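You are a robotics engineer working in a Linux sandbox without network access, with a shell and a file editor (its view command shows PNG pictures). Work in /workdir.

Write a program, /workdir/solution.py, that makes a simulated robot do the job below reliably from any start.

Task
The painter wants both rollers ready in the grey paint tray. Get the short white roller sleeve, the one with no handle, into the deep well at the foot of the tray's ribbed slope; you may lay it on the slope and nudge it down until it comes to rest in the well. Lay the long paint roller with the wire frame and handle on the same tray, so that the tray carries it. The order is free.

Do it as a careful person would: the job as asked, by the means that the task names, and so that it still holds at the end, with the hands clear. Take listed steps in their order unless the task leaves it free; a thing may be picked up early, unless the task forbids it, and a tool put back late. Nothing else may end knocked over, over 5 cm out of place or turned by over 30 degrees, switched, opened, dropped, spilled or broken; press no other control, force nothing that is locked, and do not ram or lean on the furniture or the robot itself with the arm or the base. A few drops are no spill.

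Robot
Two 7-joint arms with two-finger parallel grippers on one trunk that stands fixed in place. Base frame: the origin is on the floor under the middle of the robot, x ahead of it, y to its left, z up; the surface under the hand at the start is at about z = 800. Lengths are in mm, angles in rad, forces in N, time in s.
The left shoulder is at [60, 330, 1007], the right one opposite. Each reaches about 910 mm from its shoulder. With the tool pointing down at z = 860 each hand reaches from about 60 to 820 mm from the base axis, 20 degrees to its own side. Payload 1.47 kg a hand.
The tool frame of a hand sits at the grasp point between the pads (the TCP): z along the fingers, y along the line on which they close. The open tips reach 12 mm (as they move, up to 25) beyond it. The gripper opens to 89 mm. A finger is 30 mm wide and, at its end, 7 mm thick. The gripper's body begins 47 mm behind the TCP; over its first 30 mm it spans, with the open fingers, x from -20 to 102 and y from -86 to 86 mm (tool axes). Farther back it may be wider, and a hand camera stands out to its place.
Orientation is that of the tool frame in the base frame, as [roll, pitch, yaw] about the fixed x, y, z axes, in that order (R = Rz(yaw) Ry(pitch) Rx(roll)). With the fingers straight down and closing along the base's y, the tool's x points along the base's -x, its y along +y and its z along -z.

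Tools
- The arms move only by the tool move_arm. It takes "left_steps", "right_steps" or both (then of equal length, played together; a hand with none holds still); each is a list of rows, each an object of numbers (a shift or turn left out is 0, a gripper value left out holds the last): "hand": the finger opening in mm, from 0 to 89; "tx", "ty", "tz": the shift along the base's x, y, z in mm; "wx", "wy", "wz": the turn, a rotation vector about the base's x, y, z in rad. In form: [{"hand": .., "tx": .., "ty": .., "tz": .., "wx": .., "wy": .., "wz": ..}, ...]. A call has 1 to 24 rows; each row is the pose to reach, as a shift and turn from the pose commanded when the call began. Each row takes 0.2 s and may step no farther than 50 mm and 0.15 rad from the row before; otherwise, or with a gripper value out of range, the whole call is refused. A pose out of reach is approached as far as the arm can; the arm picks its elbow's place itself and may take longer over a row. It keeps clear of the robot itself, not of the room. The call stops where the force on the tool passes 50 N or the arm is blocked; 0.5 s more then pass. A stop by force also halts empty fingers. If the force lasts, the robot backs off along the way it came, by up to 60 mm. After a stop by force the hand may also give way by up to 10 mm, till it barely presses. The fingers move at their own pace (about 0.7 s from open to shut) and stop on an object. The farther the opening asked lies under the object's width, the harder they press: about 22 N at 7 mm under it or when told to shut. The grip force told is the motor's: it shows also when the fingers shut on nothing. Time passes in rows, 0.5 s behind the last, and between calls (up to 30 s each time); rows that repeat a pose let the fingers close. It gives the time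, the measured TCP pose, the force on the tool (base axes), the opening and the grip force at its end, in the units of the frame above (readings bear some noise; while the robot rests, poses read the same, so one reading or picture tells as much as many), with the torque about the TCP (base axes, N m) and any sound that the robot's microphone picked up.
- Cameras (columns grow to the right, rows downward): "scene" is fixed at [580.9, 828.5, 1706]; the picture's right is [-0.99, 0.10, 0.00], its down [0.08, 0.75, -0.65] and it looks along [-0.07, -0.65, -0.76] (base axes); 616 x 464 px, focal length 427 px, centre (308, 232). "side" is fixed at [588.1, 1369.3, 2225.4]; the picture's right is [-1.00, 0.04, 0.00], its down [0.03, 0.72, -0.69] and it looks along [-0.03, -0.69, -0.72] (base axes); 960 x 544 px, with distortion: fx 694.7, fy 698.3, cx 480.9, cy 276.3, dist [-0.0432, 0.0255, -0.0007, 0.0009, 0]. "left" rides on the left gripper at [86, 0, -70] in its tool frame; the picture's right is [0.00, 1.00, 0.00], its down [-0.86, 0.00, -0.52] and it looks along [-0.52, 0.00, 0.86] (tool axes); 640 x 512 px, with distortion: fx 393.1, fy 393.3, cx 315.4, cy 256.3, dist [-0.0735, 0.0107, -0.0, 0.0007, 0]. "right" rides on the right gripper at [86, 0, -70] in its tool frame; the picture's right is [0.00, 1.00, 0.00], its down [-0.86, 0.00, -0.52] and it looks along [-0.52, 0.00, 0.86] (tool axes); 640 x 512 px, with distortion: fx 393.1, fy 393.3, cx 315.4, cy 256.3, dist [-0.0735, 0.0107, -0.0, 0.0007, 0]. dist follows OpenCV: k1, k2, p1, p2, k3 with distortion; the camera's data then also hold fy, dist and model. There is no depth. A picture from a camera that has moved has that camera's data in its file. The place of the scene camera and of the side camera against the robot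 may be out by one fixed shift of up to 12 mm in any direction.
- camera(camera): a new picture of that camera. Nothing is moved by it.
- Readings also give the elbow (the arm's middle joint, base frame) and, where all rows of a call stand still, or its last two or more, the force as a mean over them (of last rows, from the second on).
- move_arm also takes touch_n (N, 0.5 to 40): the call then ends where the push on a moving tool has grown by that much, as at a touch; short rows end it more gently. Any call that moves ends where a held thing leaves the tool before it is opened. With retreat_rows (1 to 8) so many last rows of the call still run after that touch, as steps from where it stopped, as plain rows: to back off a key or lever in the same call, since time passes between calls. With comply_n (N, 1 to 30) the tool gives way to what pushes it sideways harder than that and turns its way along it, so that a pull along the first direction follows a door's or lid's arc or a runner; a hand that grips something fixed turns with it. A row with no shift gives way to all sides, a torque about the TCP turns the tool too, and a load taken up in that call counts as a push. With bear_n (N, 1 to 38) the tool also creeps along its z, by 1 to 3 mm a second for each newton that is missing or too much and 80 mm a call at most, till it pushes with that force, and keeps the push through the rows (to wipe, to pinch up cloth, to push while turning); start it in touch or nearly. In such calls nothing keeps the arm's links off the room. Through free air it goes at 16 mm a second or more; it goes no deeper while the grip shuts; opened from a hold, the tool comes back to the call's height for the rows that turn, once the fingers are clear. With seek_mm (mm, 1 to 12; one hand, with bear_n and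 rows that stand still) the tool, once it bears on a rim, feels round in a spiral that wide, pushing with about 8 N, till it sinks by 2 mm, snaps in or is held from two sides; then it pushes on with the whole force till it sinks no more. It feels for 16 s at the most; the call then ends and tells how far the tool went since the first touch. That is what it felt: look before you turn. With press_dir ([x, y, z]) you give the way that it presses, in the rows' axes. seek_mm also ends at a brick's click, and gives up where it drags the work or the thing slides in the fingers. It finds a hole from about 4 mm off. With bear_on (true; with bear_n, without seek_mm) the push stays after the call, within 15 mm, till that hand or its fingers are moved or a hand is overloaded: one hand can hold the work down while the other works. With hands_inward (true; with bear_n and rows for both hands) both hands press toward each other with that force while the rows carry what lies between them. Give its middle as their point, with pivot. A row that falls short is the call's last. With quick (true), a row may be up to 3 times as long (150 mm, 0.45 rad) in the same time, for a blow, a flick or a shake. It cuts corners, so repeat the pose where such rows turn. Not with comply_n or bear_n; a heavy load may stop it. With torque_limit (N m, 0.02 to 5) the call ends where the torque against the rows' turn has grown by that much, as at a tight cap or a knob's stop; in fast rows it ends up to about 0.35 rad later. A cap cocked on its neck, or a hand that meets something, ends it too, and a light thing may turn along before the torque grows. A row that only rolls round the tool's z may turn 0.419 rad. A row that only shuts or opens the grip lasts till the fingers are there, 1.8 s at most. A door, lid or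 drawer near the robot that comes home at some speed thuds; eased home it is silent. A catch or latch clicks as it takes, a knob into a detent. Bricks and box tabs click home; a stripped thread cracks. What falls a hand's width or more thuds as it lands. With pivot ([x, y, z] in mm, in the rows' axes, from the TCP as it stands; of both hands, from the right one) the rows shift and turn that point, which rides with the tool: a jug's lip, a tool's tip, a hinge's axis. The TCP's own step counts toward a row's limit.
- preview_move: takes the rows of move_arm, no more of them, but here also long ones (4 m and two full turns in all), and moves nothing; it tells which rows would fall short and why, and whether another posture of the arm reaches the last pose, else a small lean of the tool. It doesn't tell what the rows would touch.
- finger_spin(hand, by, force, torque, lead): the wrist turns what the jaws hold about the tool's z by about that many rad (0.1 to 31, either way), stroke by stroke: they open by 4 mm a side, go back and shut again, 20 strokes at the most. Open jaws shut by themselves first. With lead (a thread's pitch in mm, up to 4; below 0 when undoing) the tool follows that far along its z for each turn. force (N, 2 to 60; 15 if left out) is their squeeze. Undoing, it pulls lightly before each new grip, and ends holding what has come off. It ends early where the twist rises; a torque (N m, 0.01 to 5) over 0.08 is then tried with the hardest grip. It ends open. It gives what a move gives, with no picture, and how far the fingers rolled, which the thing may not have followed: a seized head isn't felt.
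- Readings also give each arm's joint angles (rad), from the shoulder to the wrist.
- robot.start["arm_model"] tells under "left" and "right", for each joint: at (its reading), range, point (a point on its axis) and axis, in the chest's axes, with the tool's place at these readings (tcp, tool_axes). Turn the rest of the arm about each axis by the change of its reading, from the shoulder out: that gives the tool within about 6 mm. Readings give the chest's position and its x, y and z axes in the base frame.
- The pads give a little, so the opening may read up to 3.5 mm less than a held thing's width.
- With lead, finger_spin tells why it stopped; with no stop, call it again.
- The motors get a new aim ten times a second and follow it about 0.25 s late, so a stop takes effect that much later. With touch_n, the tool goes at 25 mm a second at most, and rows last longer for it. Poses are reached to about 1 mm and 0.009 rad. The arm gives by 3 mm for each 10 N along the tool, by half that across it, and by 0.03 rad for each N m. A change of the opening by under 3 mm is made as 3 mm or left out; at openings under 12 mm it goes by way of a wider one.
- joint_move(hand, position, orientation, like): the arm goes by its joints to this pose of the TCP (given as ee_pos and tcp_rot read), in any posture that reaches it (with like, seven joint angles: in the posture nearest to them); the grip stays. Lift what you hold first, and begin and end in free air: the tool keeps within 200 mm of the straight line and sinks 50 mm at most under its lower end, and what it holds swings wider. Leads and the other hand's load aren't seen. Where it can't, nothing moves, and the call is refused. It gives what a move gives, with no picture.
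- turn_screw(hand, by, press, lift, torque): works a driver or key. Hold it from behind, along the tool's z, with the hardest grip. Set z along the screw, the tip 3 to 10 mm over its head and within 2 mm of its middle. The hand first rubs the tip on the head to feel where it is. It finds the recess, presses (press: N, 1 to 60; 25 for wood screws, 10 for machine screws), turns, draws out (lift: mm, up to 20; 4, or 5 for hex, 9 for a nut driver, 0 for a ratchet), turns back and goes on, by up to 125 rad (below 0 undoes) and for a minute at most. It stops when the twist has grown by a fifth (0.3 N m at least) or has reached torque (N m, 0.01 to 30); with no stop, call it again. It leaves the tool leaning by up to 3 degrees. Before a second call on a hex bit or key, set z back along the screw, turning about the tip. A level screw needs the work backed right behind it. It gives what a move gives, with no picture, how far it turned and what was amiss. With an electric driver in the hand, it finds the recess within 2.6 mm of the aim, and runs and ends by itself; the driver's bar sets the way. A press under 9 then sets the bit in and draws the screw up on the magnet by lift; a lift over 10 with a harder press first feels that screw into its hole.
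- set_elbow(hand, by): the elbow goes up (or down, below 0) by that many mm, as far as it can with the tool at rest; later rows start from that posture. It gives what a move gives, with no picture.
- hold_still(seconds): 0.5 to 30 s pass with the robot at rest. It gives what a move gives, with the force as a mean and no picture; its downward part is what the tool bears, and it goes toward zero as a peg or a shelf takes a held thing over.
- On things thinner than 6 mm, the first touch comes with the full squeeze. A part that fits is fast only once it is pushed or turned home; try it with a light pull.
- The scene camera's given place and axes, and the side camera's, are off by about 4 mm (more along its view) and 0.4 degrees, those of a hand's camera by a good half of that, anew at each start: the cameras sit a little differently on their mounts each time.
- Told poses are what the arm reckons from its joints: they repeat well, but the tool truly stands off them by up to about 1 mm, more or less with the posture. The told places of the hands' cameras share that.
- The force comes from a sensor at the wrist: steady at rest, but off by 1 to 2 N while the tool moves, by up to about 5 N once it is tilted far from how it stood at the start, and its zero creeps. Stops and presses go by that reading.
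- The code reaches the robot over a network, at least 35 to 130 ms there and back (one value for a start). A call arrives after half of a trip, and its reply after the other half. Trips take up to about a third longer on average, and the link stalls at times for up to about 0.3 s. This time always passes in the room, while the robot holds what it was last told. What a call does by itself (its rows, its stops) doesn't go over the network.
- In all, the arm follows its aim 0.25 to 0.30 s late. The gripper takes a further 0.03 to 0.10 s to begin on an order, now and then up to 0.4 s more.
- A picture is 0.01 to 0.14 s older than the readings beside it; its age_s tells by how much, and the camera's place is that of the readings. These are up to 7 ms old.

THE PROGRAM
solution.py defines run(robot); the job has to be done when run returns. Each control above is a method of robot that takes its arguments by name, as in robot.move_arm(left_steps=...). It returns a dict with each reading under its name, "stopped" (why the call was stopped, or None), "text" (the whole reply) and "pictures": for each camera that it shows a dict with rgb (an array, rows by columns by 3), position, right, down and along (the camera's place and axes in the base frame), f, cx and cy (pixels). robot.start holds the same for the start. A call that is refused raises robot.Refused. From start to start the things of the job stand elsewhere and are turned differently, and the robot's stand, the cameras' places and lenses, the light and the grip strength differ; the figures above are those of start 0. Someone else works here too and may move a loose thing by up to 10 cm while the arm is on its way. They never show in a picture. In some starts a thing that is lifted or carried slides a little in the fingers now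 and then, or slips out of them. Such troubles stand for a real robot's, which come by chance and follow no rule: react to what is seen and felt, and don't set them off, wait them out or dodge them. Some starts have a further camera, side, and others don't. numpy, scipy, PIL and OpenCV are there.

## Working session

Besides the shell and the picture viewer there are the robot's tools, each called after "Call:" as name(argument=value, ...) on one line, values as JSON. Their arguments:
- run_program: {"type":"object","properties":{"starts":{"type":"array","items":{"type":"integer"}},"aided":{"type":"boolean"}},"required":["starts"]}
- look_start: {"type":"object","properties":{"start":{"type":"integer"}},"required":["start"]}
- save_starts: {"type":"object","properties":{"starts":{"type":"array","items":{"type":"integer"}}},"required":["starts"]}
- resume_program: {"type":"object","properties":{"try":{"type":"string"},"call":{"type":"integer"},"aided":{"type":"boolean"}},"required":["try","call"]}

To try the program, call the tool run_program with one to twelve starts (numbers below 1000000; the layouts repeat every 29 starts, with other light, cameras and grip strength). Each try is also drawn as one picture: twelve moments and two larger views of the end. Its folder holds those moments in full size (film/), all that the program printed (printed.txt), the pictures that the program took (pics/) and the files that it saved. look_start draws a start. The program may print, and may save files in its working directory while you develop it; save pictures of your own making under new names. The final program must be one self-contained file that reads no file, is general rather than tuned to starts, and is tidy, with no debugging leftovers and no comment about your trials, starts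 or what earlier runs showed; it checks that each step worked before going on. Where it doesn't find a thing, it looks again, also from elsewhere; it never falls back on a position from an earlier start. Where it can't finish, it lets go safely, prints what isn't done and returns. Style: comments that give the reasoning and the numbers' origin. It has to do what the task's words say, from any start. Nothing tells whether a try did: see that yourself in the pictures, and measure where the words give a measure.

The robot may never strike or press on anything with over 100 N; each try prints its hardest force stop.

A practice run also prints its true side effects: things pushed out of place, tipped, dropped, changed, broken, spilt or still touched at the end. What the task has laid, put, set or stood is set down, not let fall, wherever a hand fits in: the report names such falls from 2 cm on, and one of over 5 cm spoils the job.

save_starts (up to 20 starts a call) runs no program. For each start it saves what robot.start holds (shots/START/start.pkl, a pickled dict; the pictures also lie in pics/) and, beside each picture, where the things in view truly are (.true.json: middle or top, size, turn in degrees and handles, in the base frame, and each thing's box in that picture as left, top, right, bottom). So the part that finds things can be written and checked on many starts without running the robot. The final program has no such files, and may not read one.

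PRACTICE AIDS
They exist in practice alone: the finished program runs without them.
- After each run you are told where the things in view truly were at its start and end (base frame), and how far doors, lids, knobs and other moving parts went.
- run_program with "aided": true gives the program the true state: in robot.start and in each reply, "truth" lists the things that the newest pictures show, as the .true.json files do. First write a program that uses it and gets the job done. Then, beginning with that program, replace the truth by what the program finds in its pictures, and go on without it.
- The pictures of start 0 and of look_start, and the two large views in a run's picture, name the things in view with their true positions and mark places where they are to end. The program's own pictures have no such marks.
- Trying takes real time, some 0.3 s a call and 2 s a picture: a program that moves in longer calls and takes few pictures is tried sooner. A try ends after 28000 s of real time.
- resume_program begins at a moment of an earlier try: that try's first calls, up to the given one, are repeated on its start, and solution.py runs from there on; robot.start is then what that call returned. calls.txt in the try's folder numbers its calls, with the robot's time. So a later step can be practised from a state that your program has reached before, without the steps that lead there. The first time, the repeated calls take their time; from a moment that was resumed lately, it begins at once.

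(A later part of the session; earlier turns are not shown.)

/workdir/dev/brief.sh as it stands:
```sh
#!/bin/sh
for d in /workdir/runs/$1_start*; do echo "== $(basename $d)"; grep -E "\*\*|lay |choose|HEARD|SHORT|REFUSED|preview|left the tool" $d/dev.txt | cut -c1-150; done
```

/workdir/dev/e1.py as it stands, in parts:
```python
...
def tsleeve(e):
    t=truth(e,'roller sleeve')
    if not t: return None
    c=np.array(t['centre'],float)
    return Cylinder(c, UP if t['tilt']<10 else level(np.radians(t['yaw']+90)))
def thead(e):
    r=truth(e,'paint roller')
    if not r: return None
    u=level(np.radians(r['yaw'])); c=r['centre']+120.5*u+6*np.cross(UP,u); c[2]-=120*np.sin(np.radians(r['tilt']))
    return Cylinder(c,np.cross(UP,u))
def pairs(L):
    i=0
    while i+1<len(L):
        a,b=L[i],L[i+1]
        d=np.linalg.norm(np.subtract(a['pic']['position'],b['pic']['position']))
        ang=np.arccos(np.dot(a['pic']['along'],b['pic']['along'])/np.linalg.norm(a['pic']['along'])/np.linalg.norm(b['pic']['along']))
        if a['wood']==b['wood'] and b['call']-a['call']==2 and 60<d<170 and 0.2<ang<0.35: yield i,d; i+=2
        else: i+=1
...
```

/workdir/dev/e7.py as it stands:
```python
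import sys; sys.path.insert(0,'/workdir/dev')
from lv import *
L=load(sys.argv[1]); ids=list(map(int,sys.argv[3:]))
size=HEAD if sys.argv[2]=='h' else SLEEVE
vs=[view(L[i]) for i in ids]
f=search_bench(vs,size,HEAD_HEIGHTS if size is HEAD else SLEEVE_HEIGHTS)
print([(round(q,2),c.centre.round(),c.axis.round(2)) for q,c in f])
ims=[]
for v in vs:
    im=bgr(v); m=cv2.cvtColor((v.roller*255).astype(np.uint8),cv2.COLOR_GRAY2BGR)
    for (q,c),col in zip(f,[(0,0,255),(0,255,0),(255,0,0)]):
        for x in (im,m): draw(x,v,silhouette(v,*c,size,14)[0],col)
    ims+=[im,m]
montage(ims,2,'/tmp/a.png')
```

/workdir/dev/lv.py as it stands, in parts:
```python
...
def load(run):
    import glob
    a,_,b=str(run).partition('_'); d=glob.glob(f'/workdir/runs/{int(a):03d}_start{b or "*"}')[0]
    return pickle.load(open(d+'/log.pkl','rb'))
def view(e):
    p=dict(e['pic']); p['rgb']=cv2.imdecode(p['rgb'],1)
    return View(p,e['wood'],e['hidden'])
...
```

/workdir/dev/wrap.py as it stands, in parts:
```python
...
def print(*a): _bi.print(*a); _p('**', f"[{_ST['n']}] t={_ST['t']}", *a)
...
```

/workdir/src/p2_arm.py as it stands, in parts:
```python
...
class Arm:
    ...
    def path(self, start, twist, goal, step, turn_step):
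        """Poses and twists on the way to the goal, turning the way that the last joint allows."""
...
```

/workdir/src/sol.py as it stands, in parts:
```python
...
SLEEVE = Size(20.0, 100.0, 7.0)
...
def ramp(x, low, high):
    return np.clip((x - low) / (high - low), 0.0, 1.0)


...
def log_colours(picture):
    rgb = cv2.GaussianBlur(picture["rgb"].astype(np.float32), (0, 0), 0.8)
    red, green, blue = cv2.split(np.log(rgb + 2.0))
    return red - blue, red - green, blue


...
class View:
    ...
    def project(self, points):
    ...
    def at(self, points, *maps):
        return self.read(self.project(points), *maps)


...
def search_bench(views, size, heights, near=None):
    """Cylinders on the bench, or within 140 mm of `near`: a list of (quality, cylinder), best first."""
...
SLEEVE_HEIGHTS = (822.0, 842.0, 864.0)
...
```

Call:
run_program(starts=[17,21,24,25,26,1], aided=true)

```text
start 17: the program ran to its end; ended at 207 s after 138 calls; force stops 0; side effects: none; picture: runs/014_start17/film.png
truly, at the start (base frame, mm): roller sleeve middle [669.0, -381.0, 850.0], turned -25.0 degrees; paint tray top [344.0, 472.0, 804.0], turned -78.0 degrees; paint roller middle [750.0, 344.0, 829.0], turned -85.0 degrees; paint tray middle [366.0, 369.0, 832.0], turned -78.0 degrees; paint can middle [580.0, 640.0, 864.0], turned -90.0 degrees; paint brush middle [388.0, -7.0, 806.0], turned -85.0 degrees; dusting brush middle [388.0, -85.0, 806.0], turned -94.0 degrees; primer pot middle [590.0, 84.0, 840.0], turned -90.0 degrees; shelf board middle [490.0, -226.0, 809.0], turned -88.0 degrees
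truly, at the end (base frame, mm): roller sleeve middle [302.0, 461.0, 824.0], turned -78.0 degrees; paint tray top [346.0, 473.0, 804.0], turned -78.0 degrees; paint roller middle [351.0, 422.0, 882.0], turned -78.0 degrees; paint tray middle [368.0, 370.0, 833.0], turned -78.0 degrees; battery pack middle [430.0, -480.0, 926.0], turned -82.0 degrees; palm sander middle [430.0, -480.0, 851.0], turned -82.0 degrees; shelf board middle [490.0, -226.0, 809.0], turned -88.0 degrees; dusting brush middle [388.0, -85.0, 806.0], turned -94.0 degrees; paint can middle [580.0, 640.0, 864.0], turned -90.0 degrees; sealant gun middle [435.0, -708.0, 817.0], turned 90.0 degrees
truly, parts that move: sander switch turns from -9 (shut) to 9 (open) degrees: -9 at the start, -9 to -9 on the way, -9 at the end; palm sander pack lock turns from 0 (shut) to 90 (open) degrees: 0 at the start, 0 to 0 on the way, 0 at the end
the right hand lost what it held
the left hand lost what it held
Both rollers are seen in their places.

start 21: the program ran to its end; ended at 219 s after 139 calls; force stops 0; side effects: none; picture: runs/014_start21/film.png
truly, at the start (base frame, mm): roller sleeve middle [655.0, -355.0, 850.0], turned -173.0 degrees; paint tray top [336.0, 482.0, 804.0], turned -86.0 degrees; paint roller middle [700.0, 355.0, 829.0], turned -61.0 degrees; paint tray middle [343.0, 377.0, 832.0], turned -86.0 degrees; primer pot middle [561.0, 90.0, 840.0], turned -90.0 degrees; paint brush middle [359.0, -1.0, 806.0], turned -85.0 degrees; dusting brush middle [359.0, -79.0, 806.0], turned -94.0 degrees; shelf board middle [461.0, -220.0, 809.0], turned -88.0 degrees; paint can middle [580.0, 690.0, 864.0], turned -90.0 degrees; battery pack middle [430.0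, -430.0, 926.0], turned -82.0 degrees; tester pot middle [821.0, -25.0, 828.0], turned -98.0 degrees
truly, at the end (base frame, mm): roller sleeve middle [292.0, 473.0, 824.0], turned -86.0 degrees; paint tray top [338.0, 482.0, 804.0], turned -86.0 degrees; paint roller middle [337.0, 426.0, 882.0], turned -86.0 degrees; paint tray middle [345.0, 377.0, 832.0], turned -86.0 degrees; battery pack middle [430.0, -430.0, 926.0], turned -82.0 degrees; palm sander middle [430.0, -430.0, 851.0], turned -82.0 degrees; shelf board middle [461.0, -220.0, 809.0], turned -88.0 degrees; sealant gun middle [435.0, -658.0, 817.0], turned 90.0 degrees; primer pot middle [561.0, 90.0, 840.0], turned -90.0 degrees; dusting brush middle [359.0, -79.0, 806.0], turned -94.0 degrees
truly, parts that move: sander switch turns from -9 (shut) to 9 (open) degrees: -9 at the start, -9 to -9 on the way, -9 at the end; palm sander pack lock turns from 0 (shut) to 90 (open) degrees: 0 at the start, 0 to 0 on the way, 0 at the end
the right hand lost what it held
the left hand lost what it held
Both rollers are seen in their places.

start 24: the program ran to its end; ended at 890 s after 616 calls; force stops 0; side effects: roller sleeve was dropped, not set down; roller sleeve was let fall 13 cm into its place; picture: runs/014_start24/film.png
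truly, at the start (base frame, mm): roller sleeve middle [739.0, -368.0, 850.0], turned -118.0 degrees; paint tray top [474.0, 434.0, 804.0], turned -87.0 degrees; paint roller middle [813.0, 333.0, 829.0], turned -84.0 degrees; paint tray middle [480.0, 329.0, 832.0], turned -87.0 degrees; paint brush middle [438.0, -42.0, 806.0], turned -85.0 degrees; dusting brush middle [438.0, -120.0, 806.0], turned -94.0 degrees; primer pot middle [640.0, 49.0, 840.0], turned -90.0 degrees; shelf board middle [540.0, -261.0, 809.0], turned -88.0 degrees; paint can middle [630.0, 590.0, 864.0], turned -90.0 degrees
truly, at the end (base frame, mm): roller sleeve middle [465.0, 126.0, 820.0], turned 108.0 degrees; paint tray top [475.0, 434.0, 804.0], turned -87.0 degrees; paint roller middle [833.0, 420.0, 829.0], turned -84.0 degrees; paint tray middle [480.0, 329.0, 833.0], turned -87.0 degrees; battery pack middle [480.0, -530.0, 926.0], turned -82.0 degrees; palm sander middle [480.0, -530.0, 851.0], turned -82.0 degrees; shelf board middle [540.0, -261.0, 809.0], turned -88.0 degrees; dusting brush middle [438.0, -120.0, 806.0], turned -94.0 degrees; paint can middle [630.0, 590.0, 864.0], turned -90.0 degrees
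truly, parts that move: sealant gun trigger turns from 0 (shut) to 20 (open) degrees: -0 at the start, -0 to -0 on the way, -0 at the end; palm sander pack lock turns from 0 (shut) to 90 (open) degrees: 0 at the start, 0 to 0 on the way, 0 at the end; stirrer speed dial turns from 0 (shut) to 120 (open) degrees: 0 at the start, 0 to 0 on the way, 0 at the end; sander switch turns from -9 (shut) to 9 (open) degrees: -9 at the start, -9 to -9 on the way, -9 at the end; stirrer paddle turns from 0 (shut) to 360 (open) degrees: 0 at the start, 0 to 0 on the way, 0 at the end; stirrer head slides from 0 (shut) to 190 (open) mm: 189.6 at the start, 189.6 to 189.6 on the way, 189.6 at the end
the right hand lost what it held
the left hand lost what it held
the hand met something on its way down
the sleeve wasn't found
the sleeve wasn't found
the sleeve wasn't found
the sleeve wasn't found
the sleeve wasn't found
the thing isn't where it was seen
the long roller wasn't found
the long roller wasn't found
the long roller wasn't found
the long roller wasn't found
the long roller wasn't found
the long roller wasn't found
the long roller wasn't found
Not done: the sleeve isn't seen in the tray's well.
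Not done: the long roller isn't seen on the tray.

start 25: the program ran to its end; ended at 211 s after 128 calls; force stops 0; side effects: roller sleeve was dropped, not set down; roller sleeve was let fall 12 cm into its place; picture: runs/014_start25/film.png
truly, at the start (base frame, mm): roller sleeve middle [674.0, -495.0, 850.0], turned -67.0 degrees; paint tray top [380.0, 375.0, 804.0], turned -87.0 degrees; paint roller middle [795.0, 266.0, 829.0], turned -104.0 degrees; paint tray middle [386.0, 270.0, 832.0], turned -87.0 degrees; paint brush middle [344.0, -101.0, 806.0], turned -85.0 degrees; dusting brush middle [344.0, -179.0, 806.0], turned -94.0 degrees; primer pot middle [546.0, -10.0, 840.0], turned -90.0 degrees; paint can middle [580.0, 590.0, 864.0], turned -90.0 degrees; shelf board middle [446.0, -320.0, 809.0], turned -88.0 degrees
truly, at the end (base frame, mm): roller sleeve middle [361.0, 405.0, 824.0], turned -87.0 degrees; paint tray top [382.0, 376.0, 804.0], turned -87.0 degrees; paint roller middle [379.0, 318.0, 882.0], turned -87.0 degrees; paint tray middle [387.0, 270.0, 832.0], turned -87.0 degrees; battery pack middle [430.0, -530.0, 926.0], turned -82.0 degrees; palm sander pack lock middle [438.0, -583.0, 894.0], turned to 0.0 degrees (shut 0.0, open 90.0); shelf board middle [446.0, -320.0, 809.0], turned -88.0 degrees; palm sander middle [430.0, -530.0, 851.0], turned -82.0 degrees; dusting brush middle [344.0, -179.0, 806.0], turned -94.0 degrees; paint can middle [580.0, 590.0, 864.0], turned -90.0 degrees; paint brush middle [344.0, -101.0, 806.0], turned -85.0 degrees
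truly, parts that move: palm sander pack lock turns from 0 (shut) to 90 (open) degrees: 0 at the start, 0 to 0 on the way, 0 at the end; sander switch turns from -9 (shut) to 9 (open) degrees: -9 at the start, -9 to -9 on the way, -9 at the end; sealant gun trigger turns from 0 (shut) to 20 (open) degrees: -0 at the start, -0 to -0 on the way, -0 at the end
the right hand lost what it held
the left hand lost what it held
the hand met something on its way down
Both rollers are seen in their places.

start 26: the program ran to its end; ended at 265 s after 165 calls; force stops 0; side effects: roller sleeve was dropped, not set down; roller was dropped, not set down; roller sleeve was let fall 12 cm into its place; paint roller was let fall 10 cm into its place; picture: runs/014_start26/film.png
truly, at the start (base frame, mm): roller sleeve middle [653.0, -374.0, 850.0], turned 168.0 degrees; paint tray top [424.0, 472.0, 804.0], turned -87.0 degrees; paint roller middle [791.0, 362.0, 829.0], turned -102.0 degrees; paint tray middle [430.0, 367.0, 832.0], turned -87.0 degrees; paint brush middle [388.0, -4.0, 806.0], turned -85.0 degrees; dusting brush middle [388.0, -82.0, 806.0], turned -94.0 degrees; paint can middle [580.0, 640.0, 864.0], turned -90.0 degrees; shelf board middle [490.0, -223.0, 809.0], turned -88.0 degrees; primer pot middle [590.0, 87.0, 840.0], turned -90.0 degrees
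truly, at the end (base frame, mm): roller sleeve middle [378.0, 465.0, 824.0], turned 92.0 degrees; paint tray top [425.0, 473.0, 804.0], turned -87.0 degrees; paint roller middle [422.0, 418.0, 882.0], turned -87.0 degrees; paint tray middle [431.0, 367.0, 832.0], turned -87.0 degrees; battery pack middle [430.0, -480.0, 926.0], turned -82.0 degrees; palm sander pack lock middle [438.0, -533.0, 894.0], turned to 0.0 degrees (shut 0.0, open 90.0); palm sander middle [430.0, -480.0, 851.0], turned -82.0 degrees; shelf board middle [490.0, -223.0, 809.0], turned -88.0 degrees; paint can middle [580.0, 640.0, 864.0], turned -90.0 degrees; dusting brush middle [388.0, -82.0, 806.0], turned -94.0 degrees; sealant gun middle [435.0, -708.0, 817.0], turned 90.0 degrees
truly, parts that move: palm sander pack lock turns from 0 (shut) to 90 (open) degrees: 0 at the start, 0 to 0 on the way, 0 at the end; sander switch turns from -9 (shut) to 9 (open) degrees: -9 at the start, -9 to -9 on the way, -9 at the end
the left hand lost what it held
the thing isn't where it was seen
the left hand lost what it held
Both rollers are seen in their places.

start 1: the program ran to its end; ended at 228 s after 146 calls; force stops 0; side effects: none; picture: runs/014_start1/film.png
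truly, at the start (base frame, mm): roller sleeve middle [683.0, -295.0, 850.0], turned -13.0 degrees; paint tray top [424.0, 534.0, 804.0], turned -87.0 degrees; paint roller middle [784.0, 341.0, 829.0], turned -94.0 degrees; paint tray middle [430.0, 429.0, 832.0], turned -87.0 degrees; paint brush middle [388.0, 58.0, 806.0], turned -85.0 degrees; dusting brush middle [388.0, -20.0, 806.0], turned -94.0 degrees; primer pot middle [590.0, 149.0, 840.0], turned -90.0 degrees; shelf board middle [490.0, -161.0, 809.0], turned -88.0 degrees; paint can middle [580.0, 690.0, 864.0], turned -90.0 degrees
truly, at the end (base frame, mm): roller sleeve middle [378.0, 526.0, 824.0], turned 90.0 degrees; paint tray top [426.0, 534.0, 804.0], turned -87.0 degrees; paint roller middle [421.0, 480.0, 882.0], turned -87.0 degrees; paint tray middle [431.0, 428.0, 832.0], turned -87.0 degrees; battery pack middle [430.0, -430.0, 926.0], turned -82.0 degrees; palm sander middle [430.0, -430.0, 851.0], turned -82.0 degrees; shelf board middle [490.0, -161.0, 809.0], turned -88.0 degrees; sealant gun middle [435.0, -658.0, 817.0], turned 90.0 degrees; primer pot middle [590.0, 149.0, 840.0], turned -90.0 degrees
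truly, parts that move: sander switch turns from -9 (shut) to 9 (open) degrees: -9 at the start, -9 to -9 on the way, -9 at the end; palm sander pack lock turns from 0 (shut) to 90 (open) degrees: 0 at the start, 0 to 0 on the way, 0 at the end
the right hand lost what it held
the thing isn't where it was seen
the left hand lost what it held
Both rollers are seen in their places.
```

```bash
cd /workdir && grep -n -A14 "DROP ('ls'" runs/014_start24/dev.txt | cut -c1-200; sed -n '38,62p' runs/014_start24/dev.txt | cut -c1-170; echo ...; grep -B8 -A14 "isn't where" runs/014_start24/dev.txt | cut -c1-200; dev/brief.sh 014 | grep -A14 -E "start25|start26"
```

```text
15:** DROP ('ls', 1, 0.4) 17
16-** [52] t=89.1 the left hand lost what it held
17-   V13 [58] t=99.2 truth sleeve[465,126,820]y108t90 roller[813,333,829]y-84t0 tray[480,329,832]y-87t0
18-  search_bench [60] (V13,V14) ((0.60,([465,127,820],[0.96,0.29,-0.03]))) next ((0.40,[610,60,864]))
19-  search_bench [64] (V15,V16) ((0.73,([466,126,820],[0.96,0.29,0.0]))) next ()
20-  search_tray [66] V17(0.93,Tray(479.7,330.4,-87.2)) local (0.93,Tray(479.6,330.4,-87.1))
21-  choose [67] left(0.03,([466,126,827],z[0.0,0.0,-1.0]x[0.96,0.29,0.0]),56.00) MEETS
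22-   [71] t=115.1 STOP  row 6 (left hand): the force on the tool changed  [465.8, 126.4, 886.8] [419.9, -359.8, 1149.9] 55.6 51.6
23-** [71] t=115.1 the hand met something on its way down
24-   V19 [75] t=120.6 truth sleeve[465,126,820]y108t90 roller[813,333,829]y-84t0 tray[480,329,833]y-87t0
25-  search_bench [77] (V19,V20) ((0.73,([466,124,821],[0.98,0.2,-0.04]))) next ((0.51,[640,72,835]))
26-  search_bench [81] (V21,V22) ((0.71,([466,126,820],[0.95,0.29,-0.04]))) next ()
27-  search_bench [85] (V23,V24) ((0.53,([503,-517,874],[0.13,0.14,0.98]))) next ((0.49,[888,-138,844]))
28-  search_bench [89] (V25,V26) () next ()
29-  search_bench [95] (V27,V28) ((0.89,([464,126,820],[0.95,0.31,-0.05]))) next ((0.39,[617,48,843]))
  search_bench [133] (V43,V44) ((0.77,([466,126,821],[0.96,0.27,-0.03]))) next ((0.51,[623,35,835]))
  search_bench [137] (V45,V46) ((0.69,([466,127,820],[0.95,0.29,-0.05]))) next ()
  search_bench [141] (V47,V48) ((0.47,([888,-138,845],[-0.12,0.07,0.99]))) next ((0.39,[492,-550,837]))
  search_bench [147] (V49,V50) ((0.89,([464,126,819],[0.96,0.27,-0.02]))) next ((0.39,[620,40,845]))
  search_bench [152] (V51,V52) ((0.68,([466,126,820],[0.95,0.29,-0.04]))) next ()
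  search_bench [158] (V53,V54) ((0.74,([465,129,816],[0.95,0.31,-0.06]))) next ((0.25,[501,-516,841]))
  search_bench [163] (V55,V56) ((0.69,([466,126,820],[0.96,0.3,0.0]))) next ()
  search_bench [167] (V57,V58) ((0.37,([614,50,850],[-0.01,-0.07,1.0]))) next ((0.28,[466,120,837]))
  search_bench [171] (V59,V60) ((0.46,([763,200,831],[0.99,0.1,0.0]))) next ((0.43,[655,25,837]))
  search_bench [175] (V61,V62) ((0.18,([834,-493,814],[-0.58,0.81,0.01]))) next ((0.16,[846,-375,820]))
  search_bench [179] (V63,V64) ((0.17,([853,348,811],[-0.91,0.41,-0.07]))) next ((0.10,[658,409,851]))
** [179] t=247.4 the sleeve wasn't found
  search_bench [185] (V65,V66) ((0.70,([466,127,821],[0.96,0.3,-0.01]))) next ((0.51,[641,72,837]))
  search_bench [189] (V67,V68) ((0.70,([466,127,820],[0.95,0.29,-0.05]))) next ()
  search_bench [193] (V69,V70) ((0.44,([887,-138,846],[-0.11,0.06,0.99]))) next ((0.38,[491,-550,835]))
  search_bench [199] (V71,V72) ((0.92,([464,127,818],[0.95,0.3,-0.03]))) next ((0.40,[617,48,843]))
  search_bench [204] (V73,V74) ((0.70,([466,126,820],[0.95,0.29,-0.06]))) next ()
  search_bench [210] (V75,V76) ((0.78,([465,128,818],[0.96,0.29,-0.0]))) next ((0.25,[501,-517,840]))
  search_bench [215] (V77,V78) ((0.71,([466,126,820],[0.96,0.29,-0.04]))) next ()
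  search_bench [219] (V79,V80) ((0.37,([614,51,851],[-0.01,-0.07,1.0]))) next ((0.36,[465,128,820]))
  search_bench [223] (V81,V82) ((0.47,([763,200,833],[1.0,0.1,-0.02]))) next ((0.40,[655,25,837]))
  search_bench [227] (V83,V84) ((0.20,([832,-454,846],[0.05,0.08,1.0]))) next ((0.15,[840,-379,833]))
  search_bench [231] (V85,V86) ((0.14,([854,347,810],[-0.91,0.4,-0.07]))) next ((0.06,[792,371,840]))
** [231] t=312.0 the sleeve wasn't found
  search_bench [237] (V87,V88) ((0.70,([466,127,820],[0.96,0.29,-0.0]))) next ((0.51,[641,72,835]))
...
  search_bench [335] (V129,V130) ((0.20,([830,-455,849],[0.03,0.07,1.0]))) next ((0.17,[847,-375,820]))
  search_bench [339] (V131,V132) ((0.15,([853,352,817],[-0.94,0.33,-0.08]))) next ((0.08,[796,398,863]))
** [339] t=443.3 the sleeve wasn't found
  search_bench [345] (V133,V134) ((0.95,([830,215,829],[1.0,0.1,-0.0]))) next ((0.43,[920,224,829]))
  search_bench [349] (V135,V136) ((0.91,([831,215,829],[1.0,0.1,-0.01]))) next ((0.35,[914,223,830]))
  find_handle [349] (0.97,([831,215,829],[1.0,0.1,-0.01],[-0.1,0.99,-0.05],-6.00))
  choose [350] left(0.48,([829,215,832],z[0.45,0.04,-0.89]x[0.89,0.09,0.46]),78.00)
   V138 [355] t=469.0 truth sleeve[465,126,820]y108t90 roller[833,420,829]y-84t0 tray[480,329,833]y-87t0
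** [355] t=469.0 the thing isn't where it was seen
  search_bench [361] (V139,V140) ((0.62,([851,302,832],[1.0,0.1,0.0]))) next ((0.31,[976,314,831]))
  search_bench [365] (V141,V142) ((0.62,([851,303,828],[1.0,0.1,0.01]))) next ((0.29,[921,309,826]))
  search_bench [369] (V143,V144) ((0.64,([851,302,831],[1.0,0.1,0.01]))) next ((0.38,[934,310,831]))
  search_bench [373] (V145,V146) ((0.60,([851,302,831],[1.0,0.09,0.01]))) next ((0.34,[935,310,832]))
  search_bench [377] (V147,V148) ((0.08,([607,107,843],[-0.3,0.96,0.01]))) next ((0.07,[654,52,862]))
  search_bench [381] (V149,V150) ((0.63,([852,298,835],[-1.0,-0.09,-0.01]))) next ((0.21,[779,293,832]))
  search_bench [385] (V151,V152) ((0.59,([851,302,831],[1.0,0.1,0.0]))) next ((0.30,[922,309,832]))
  search_bench [389] (V153,V154) ((0.79,([852,301,825],[0.99,0.1,0.0]))) next ((0.21,[780,294,825]))
  search_bench [393] (V155,V156) ((0.62,([852,302,832],[1.0,0.1,0.01]))) next ((0.36,[943,311,831]))
** [393] t=527.9 the long roller wasn't found
  search_bench [398] (V157,V158) ((0.62,([851,301,832],[1.0,0.1,0.0]))) next ((0.32,[934,310,831]))
  search_bench [402] (V159,V160) ((0.59,([851,302,832],[1.0,0.1,0.0]))) next ((0.34,[956,312,832]))
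  search_bench [406] (V161,V162) ((0.64,([851,302,832],[1.0,0.1,0.01]))) next ((0.19,[752,293,834]))
  search_bench [410] (V163,V164) ((0.56,([851,302,832],[1.0,0.09,-0.01]))) next ((0.34,[934,310,831]))
== 014_start25
  choose [13] right(0.00,([675,-496,885],z[-0.0,0.01,-1.0]x[0.97,-0.26,-0.0]),74.00)
** DROP ('rs', 2, 0.2) 22
   [23] HEARD thud
** [23] t=36.9 the right hand lost what it held
  choose [34] right(0.23,([644,-409,831],z[-0.02,0.27,-0.96]x[0.09,-0.96,-0.27]),56.00)
** DROP ('ls', 1, 0.75) 15
** [52] t=91.3 the left hand lost what it held
  choose [67] left(0.00,([360,403,828],z[-0.01,-0.0,-1.0]x[1.0,0.05,-0.01]),56.00) MEETS
** [71] t=119.4 the hand met something on its way down
  choose [92] left(0.25,([771,147,833],z[0.24,-0.06,-0.97]x[0.94,-0.24,0.24]),78.00)
  lay [110] ([389,199,876],z[0.23,0.11,-0.97]x[0.97,0.02,0.23]) dz -1.5
** [128] t=210.9 Both rollers are seen in their places.
== 014_start26
  choose [13] right(0.00,([653,-369,883],z[0.0,0.0,-1.0]x[1.0,-0.07,0.0]),74.00)
** DROP ('ls', 2, 0.9) 2
   [32] HEARD thud
** [32] t=58.2 the left hand lost what it held
  choose [46] left(0.00,([397,465,833],z[0.01,0.0,-1.0]x[0.98,0.18,0.01]),56.00)
  lay [64] ([378,465,832],z[-0.0,-0.0,-1.0]x[1.0,0.06,-0.0]) dz 1.5
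  choose [85] left(0.12,([771,244,835],z[0.12,-0.03,-0.99]x[0.97,-0.21,0.13]),78.00)
** [90] t=142.3 the thing isn't where it was seen
  choose [101] left(0.12,([752,296,835],z[0.11,-0.02,-0.99]x[0.97,-0.21,0.11]),78.00)
** DROP ('lr', 3, 0.9) 1
** [115] t=188.6 the left hand lost what it held
  choose [129] left(0.00,([439,301,876],z[-0.0,-0.0,-1.0]x[1.0,0.07,-0.0]),78.00)
  lay [147] ([436,298,875],z[0.0,0.04,-1.0]x[1.0,0.06,0.01]) dz 0.6
** [165] t=264.6 Both rollers are seen in their places.
```

```bash
cd /workdir && python3 dev/e7.py 14_24 h 141 142; cp /tmp/a.png /tmp/b.png; python3 dev/e7.py 14_24 s 21 22
```

```text
[(np.float64(0.61), array([851., 303., 828.]), array([1.  , 0.1 , 0.01])), (np.float64(0.29), array([990., 316., 826.]), array([1.  , 0.09, 0.  ])), (np.float64(0.18), array([760., 294., 829.]), array([ 1.  ,  0.08, -0.03]))]
[(np.float64(0.71), array([466., 126., 820.]), array([ 0.95,  0.29, -0.05]))]
```

View /tmp/b.png

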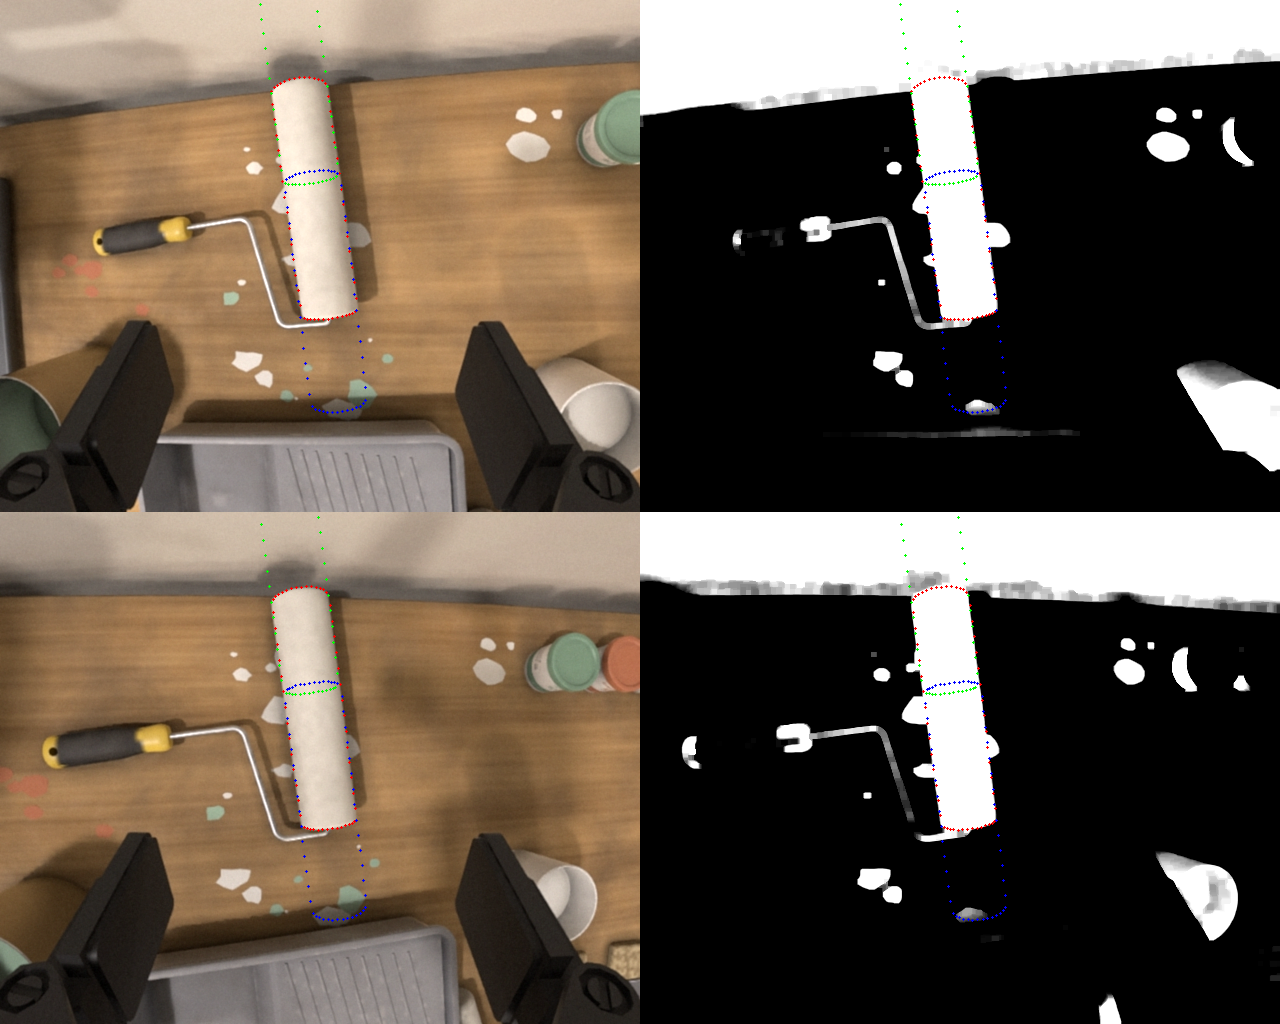

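View /tmp/a.png

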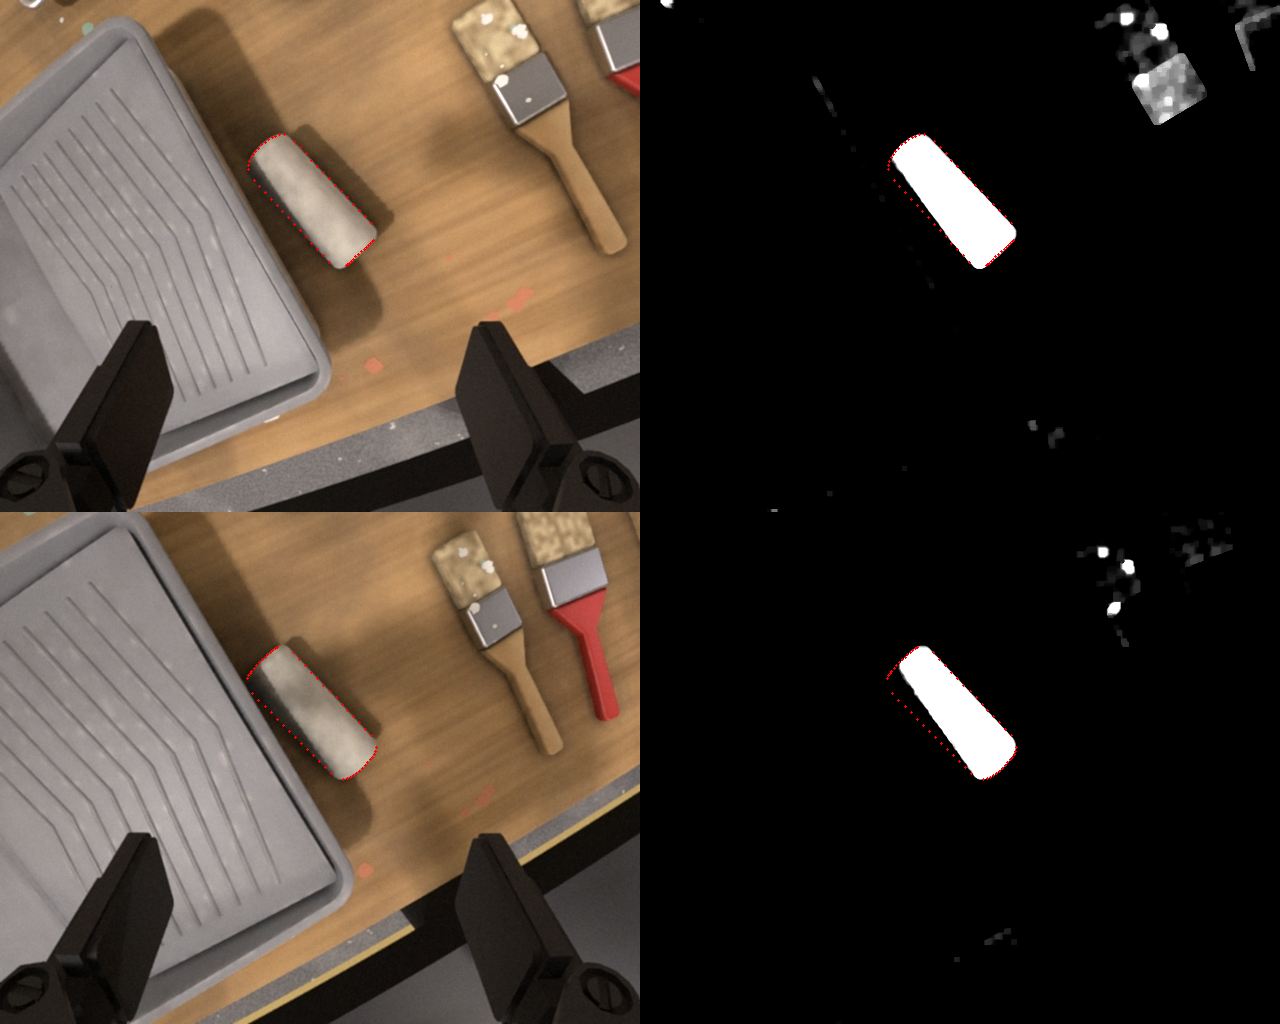

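```bash
cd /workdir && cat > /tmp/t.py <<'EOF'
import sys; sys.path.insert(0,'/workdir/dev')
from lv import *
def line(run,i,a,b,n):
    L=load(run); e=L[i]; v=view(e)
    w,t,bl=(c-w for c,w in zip(log_colours(v.picture),e['wood'])); t=t-0.38*w
    print(run,i)
    for x,y in np.linspace(a,b,n).astype(int): print(f'  {x},{y} w{w[y,x]:.2f} t{t[y,x]:.2f} b{bl[y,x]:.2f} cream{(w-2*t+0.07*bl)[y,x]:.2f} inv{(w+0.22*bl)[y,x]:.2f} m{v.roller[y,x]:.1f}')
line('14_24',22,(240,225),(345,160),22)
line('14_24',141,(300,30),(302,100),11)
EOF
python3 /tmp/t.py; grep -E "\*\*|take|STOP" runs/009_start7/dev.txt | cut -c1-200 | head; sed -n 18,28p runs/009_start7/calls.txt | cut -c1-200
```

```text
14_24 22
  240,225 w-0.60 t0.01 b0.76 cream-0.56 inv-0.43 m0.0
  245,221 w-0.61 t0.01 b0.73 cream-0.57 inv-0.45 m0.0
  250,218 w-0.56 t0.02 b-0.48 cream-0.63 inv-0.67 m0.0
  255,215 w-0.60 t-0.00 b0.60 cream-0.56 inv-0.47 m0.0
  260,212 w-0.58 t0.01 b0.55 cream-0.57 inv-0.46 m0.0
  265,209 w-0.52 t0.00 b0.13 cream-0.51 inv-0.49 m0.0
  270,206 w0.09 t0.02 b-1.45 cream-0.04 inv-0.22 m0.0
  275,203 w-0.28 t-0.01 b-1.04 cream-0.34 inv-0.51 m0.0
  280,200 w-0.42 t0.00 b-0.66 cream-0.47 inv-0.57 m0.0
  285,197 w-0.43 t-0.01 b-0.28 cream-0.43 inv-0.49 m0.0
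  290,194 w-0.47 t-0.00 b0.46 cream-0.43 inv-0.36 m1.0
  295,190 w-0.45 t-0.01 b0.49 cream-0.40 inv-0.35 m1.0
  300,187 w-0.45 t-0.01 b0.40 cream-0.40 inv-0.36 m1.0
  305,184 w-0.43 t-0.01 b0.38 cream-0.37 inv-0.34 m1.0
  310,181 w-0.40 t-0.01 b0.38 cream-0.35 inv-0.32 m1.0
  315,178 w-0.41 t-0.01 b0.43 cream-0.36 inv-0.31 m1.0
  320,175 w-0.41 t-0.00 b0.44 cream-0.37 inv-0.31 m1.0
  325,172 w0.03 t-0.01 b-0.75 cream-0.01 inv-0.14 m0.0
  330,169 w0.07 t0.01 b-0.61 cream0.01 inv-0.06 m0.0
  335,166 w0.05 t-0.00 b-0.51 cream0.02 inv-0.07 m0.0
  340,163 w0.05 t0.00 b-0.44 cream0.02 inv-0.05 m0.0
  345,160 w0.05 t0.01 b-0.36 cream0.01 inv-0.02 m0.0
14_24 141
  300,30 w-0.45 t-0.00 b0.93 cream-0.37 inv-0.24 m1.0
  300,37 w-0.44 t-0.01 b0.88 cream-0.37 inv-0.25 m1.0
  300,44 w-0.43 t0.01 b0.77 cream-0.39 inv-0.26 m1.0
  300,51 w-0.44 t0.01 b0.67 cream-0.41 inv-0.29 m1.0
  300,58 w-0.46 t-0.00 b0.37 cream-0.43 inv-0.38 m1.0
  301,65 w-0.48 t0.00 b0.26 cream-0.47 inv-0.43 m1.0
  301,72 w-0.48 t-0.00 b0.24 cream-0.46 inv-0.42 m1.0
  301,79 w-0.48 t-0.01 b0.88 cream-0.39 inv-0.29 m1.0
  301,86 w-0.49 t-0.01 b1.02 cream-0.40 inv-0.27 m1.0
  301,93 w-0.50 t-0.01 b1.04 cream-0.41 inv-0.27 m1.0
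  302,100 w-0.50 t-0.01 b1.06 cream-0.40 inv-0.27 m1.0
18 23.9 s move_arm
19 25.6 s move_arm
20 27.2 s move_arm
21 32.1 s move_arm
22 32.9 s move_arm
23 33.6 s move_arm
24 38.0 s move_arm
25 38.1 s camera
26 40.1 s move_arm
27 40.2 s camera
28 44.4 s move_armgrep: runs/009_start7/dev.txt: No such file or directory
```

```bash
cd /workdir && cat > dev/e9.py <<'EOF'
import sys, time, glob, os; sys.path.insert(0,'/workdir/dev')
from lv import *
import sol
from e1 import tsleeve, thead, pairs
cv2.setNumThreads(1)
def variant(v,e,k):
    if k==0: return v
    warm,tint,blue=(c-w for c,w in zip(log_colours(v.picture),e['wood'])); tint=tint-0.38*warm
    cream=cv2.medianBlur(warm-2*tint+0.07*blue,5); t=ramp(-np.abs(cv2.medianBlur(tint,5)),-0.06,-0.04)
    c=ramp(cream,-0.515,-0.465); pale=ramp(-warm,0.2,0.38); lit=ramp(blue,-0.2,0.1)
    if k in (1,2): lit=0.5*lit+0.5*ramp(blue,-1.0,-0.7)
    if k in (2,3,4): pale=ramp(-warm-0.15*np.minimum(blue,0.6),0.12,0.25)*ramp(-warm,0.08,0.2)
    if k==4: lit=ramp(blue,-0.8,-0.3)
    r=np.maximum(c*pale*lit*t,v.yellow).astype(np.float32)
    r=cv2.morphologyEx(r,cv2.MORPH_OPEN,np.ones((5,5))); v.roller=cv2.morphologyEx(r,cv2.MORPH_CLOSE,np.ones((5,5)))
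    return v
def work(a):
    run,k=a; L=load(run); out=[]
    for i,d in pairs(L):
        if run=='14_24' and not (i<60 or 133<=i<=146): continue
        T=tsleeve(L[i+1]); H=thead(L[i+1])
        if H is not None and H.centre[2]>850: continue
        vs=[variant(view(L[j]),L[j],k) for j in (i,i+1)]
        f=search_bench(vs,SLEEVE,SLEEVE_HEIGHTS)
        vis=T is not None and all(v.at(T.centre[None],v.clear)[0][0]>.9 and np.linalg.norm(v.project(T.centre)-[320,200])<200 for v in vs)
        good=[(q,c) for q,c in f if T is not None and np.linalg.norm(c.centre-T.centre)<25]
        bad=max([(q,c.centre.round().tolist()) for q,c in f if T is None or np.linalg.norm(c.centre-T.centre)>=25]+[(0,[])])
        out.append((run,i,d<100,(good[0][0] if good else 0) if vis else None,np.linalg.norm(good[0][1].centre-T.centre) if good and vis else None,bad))
    return out
if __name__=='__main__':
    from multiprocessing import Pool
    R='14_24 14_17 14_21 14_25 14_26 14_1 13_28 13_8 13_16 11_18 11_10 11_12 9_7 9_14 9_4 9_20'.split()
    for k in map(int,sys.argv[1:]):
        t0=time.time()
        with Pool(2) as p: res=sum(p.map(work,[(r,k) for r in R],1),[])
        T=sorted((r[3],r[0],r[1]) for r in res if r[3] is not None); E=[r[4] for r in res if r[4] is not None]
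        print('variant',k,len(res),f'{time.time()-t0:.0f}s err mean {np.mean(E):.2f} max {np.max(E):.1f}')
        print(' true',[f'{q:.2f}:{a}/{b}' for q,a,b in T[:14]])
        print(' false',[f'{r[5][0]:.2f}:{r[0]}/{r[1]}{"c" if r[2] else ""}' for r in sorted(res,key=lambda r:-r[5][0])[:10]])
EOF
OMP_NUM_THREADS=1 OPENBLAS_NUM_THREADS=1 timeout 570 python3 dev/e9.py 0 1 2 4
```

```text
variant 0 174 86s err mean 2.76 max 7.3
 true ['0.60:14_24/13', '0.67:14_24/33', '0.68:14_24/51', '0.68:14_24/29', '0.69:14_24/45', '0.70:14_24/55', '0.71:14_24/21', '0.73:14_24/19', '0.73:14_24/15', '0.77:14_24/43', '0.78:14_25/15', '0.82:14_25/21', '0.85:14_25/19', '0.86:14_25/13']
 false ['0.66:9_4/21', '0.62:13_28/19', '0.60:13_8/13', '0.57:9_20/6', '0.55:11_12/0', '0.55:14_26/26', '0.54:9_14/6', '0.54:14_1/26', '0.53:11_12/7', '0.53:9_7/6']
variant 1 174 87s err mean 2.75 max 7.3
 true ['0.78:14_25/21', '0.79:14_25/15', '0.79:14_24/13', '0.83:14_24/29', '0.85:14_24/33', '0.86:14_24/19', '0.86:14_24/51', '0.88:14_25/19', '0.89:14_24/15', '0.89:14_24/43', '0.89:14_24/45', '0.89:14_25/13', '0.90:14_24/55', '0.90:14_24/21']
 false ['0.65:9_4/21', '0.60:13_28/19', '0.60:13_8/13', '0.57:9_20/6', '0.56:14_21/0', '0.56:13_8/15', '0.56:14_1/26', '0.55:14_26/26', '0.54:11_12/7', '0.54:9_14/6']
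variant 2 174 83s err mean 3.12 max 7.3
 true ['0.79:14_25/15', '0.79:14_24/13', '0.79:14_25/21', '0.85:14_24/29', '0.86:14_24/33', '0.87:14_24/51', '0.88:14_24/21', '0.89:14_24/45', '0.90:14_24/15', '0.90:14_25/13', '0.90:14_24/19', '0.91:14_24/43', '0.93:14_24/55', '0.94:14_25/19']
 false ['0.65:14_1/24', '0.58:13_8/15', '0.58:13_8/13', '0.58:9_20/6', '0.57:13_16/13', '0.56:13_28/19', '0.55:9_4/23', '0.55:11_12/7', '0.55:14_26/26', '0.55:14_1/26']
variant 4 174 96s err mean 3.20 max 7.0
 true ['0.78:14_24/13', '0.82:14_24/29', '0.82:14_24/51', '0.83:14_24/33', '0.83:14_25/15', '0.84:14_24/45', '0.84:14_25/21', '0.85:14_24/21', '0.88:14_24/15', '0.88:14_24/19', '0.88:14_24/55', '0.88:14_25/19', '0.91:14_24/43', '0.94:14_25/13']
 false ['0.60:13_8/15', '0.58:14_25/7', '0.57:13_28/0', '0.57:13_28/19', '0.57:13_8/13', '0.57:14_26/28', '0.56:14_1/26', '0.56:14_26/26', '0.56:13_16/13', '0.55:9_4/23']
```

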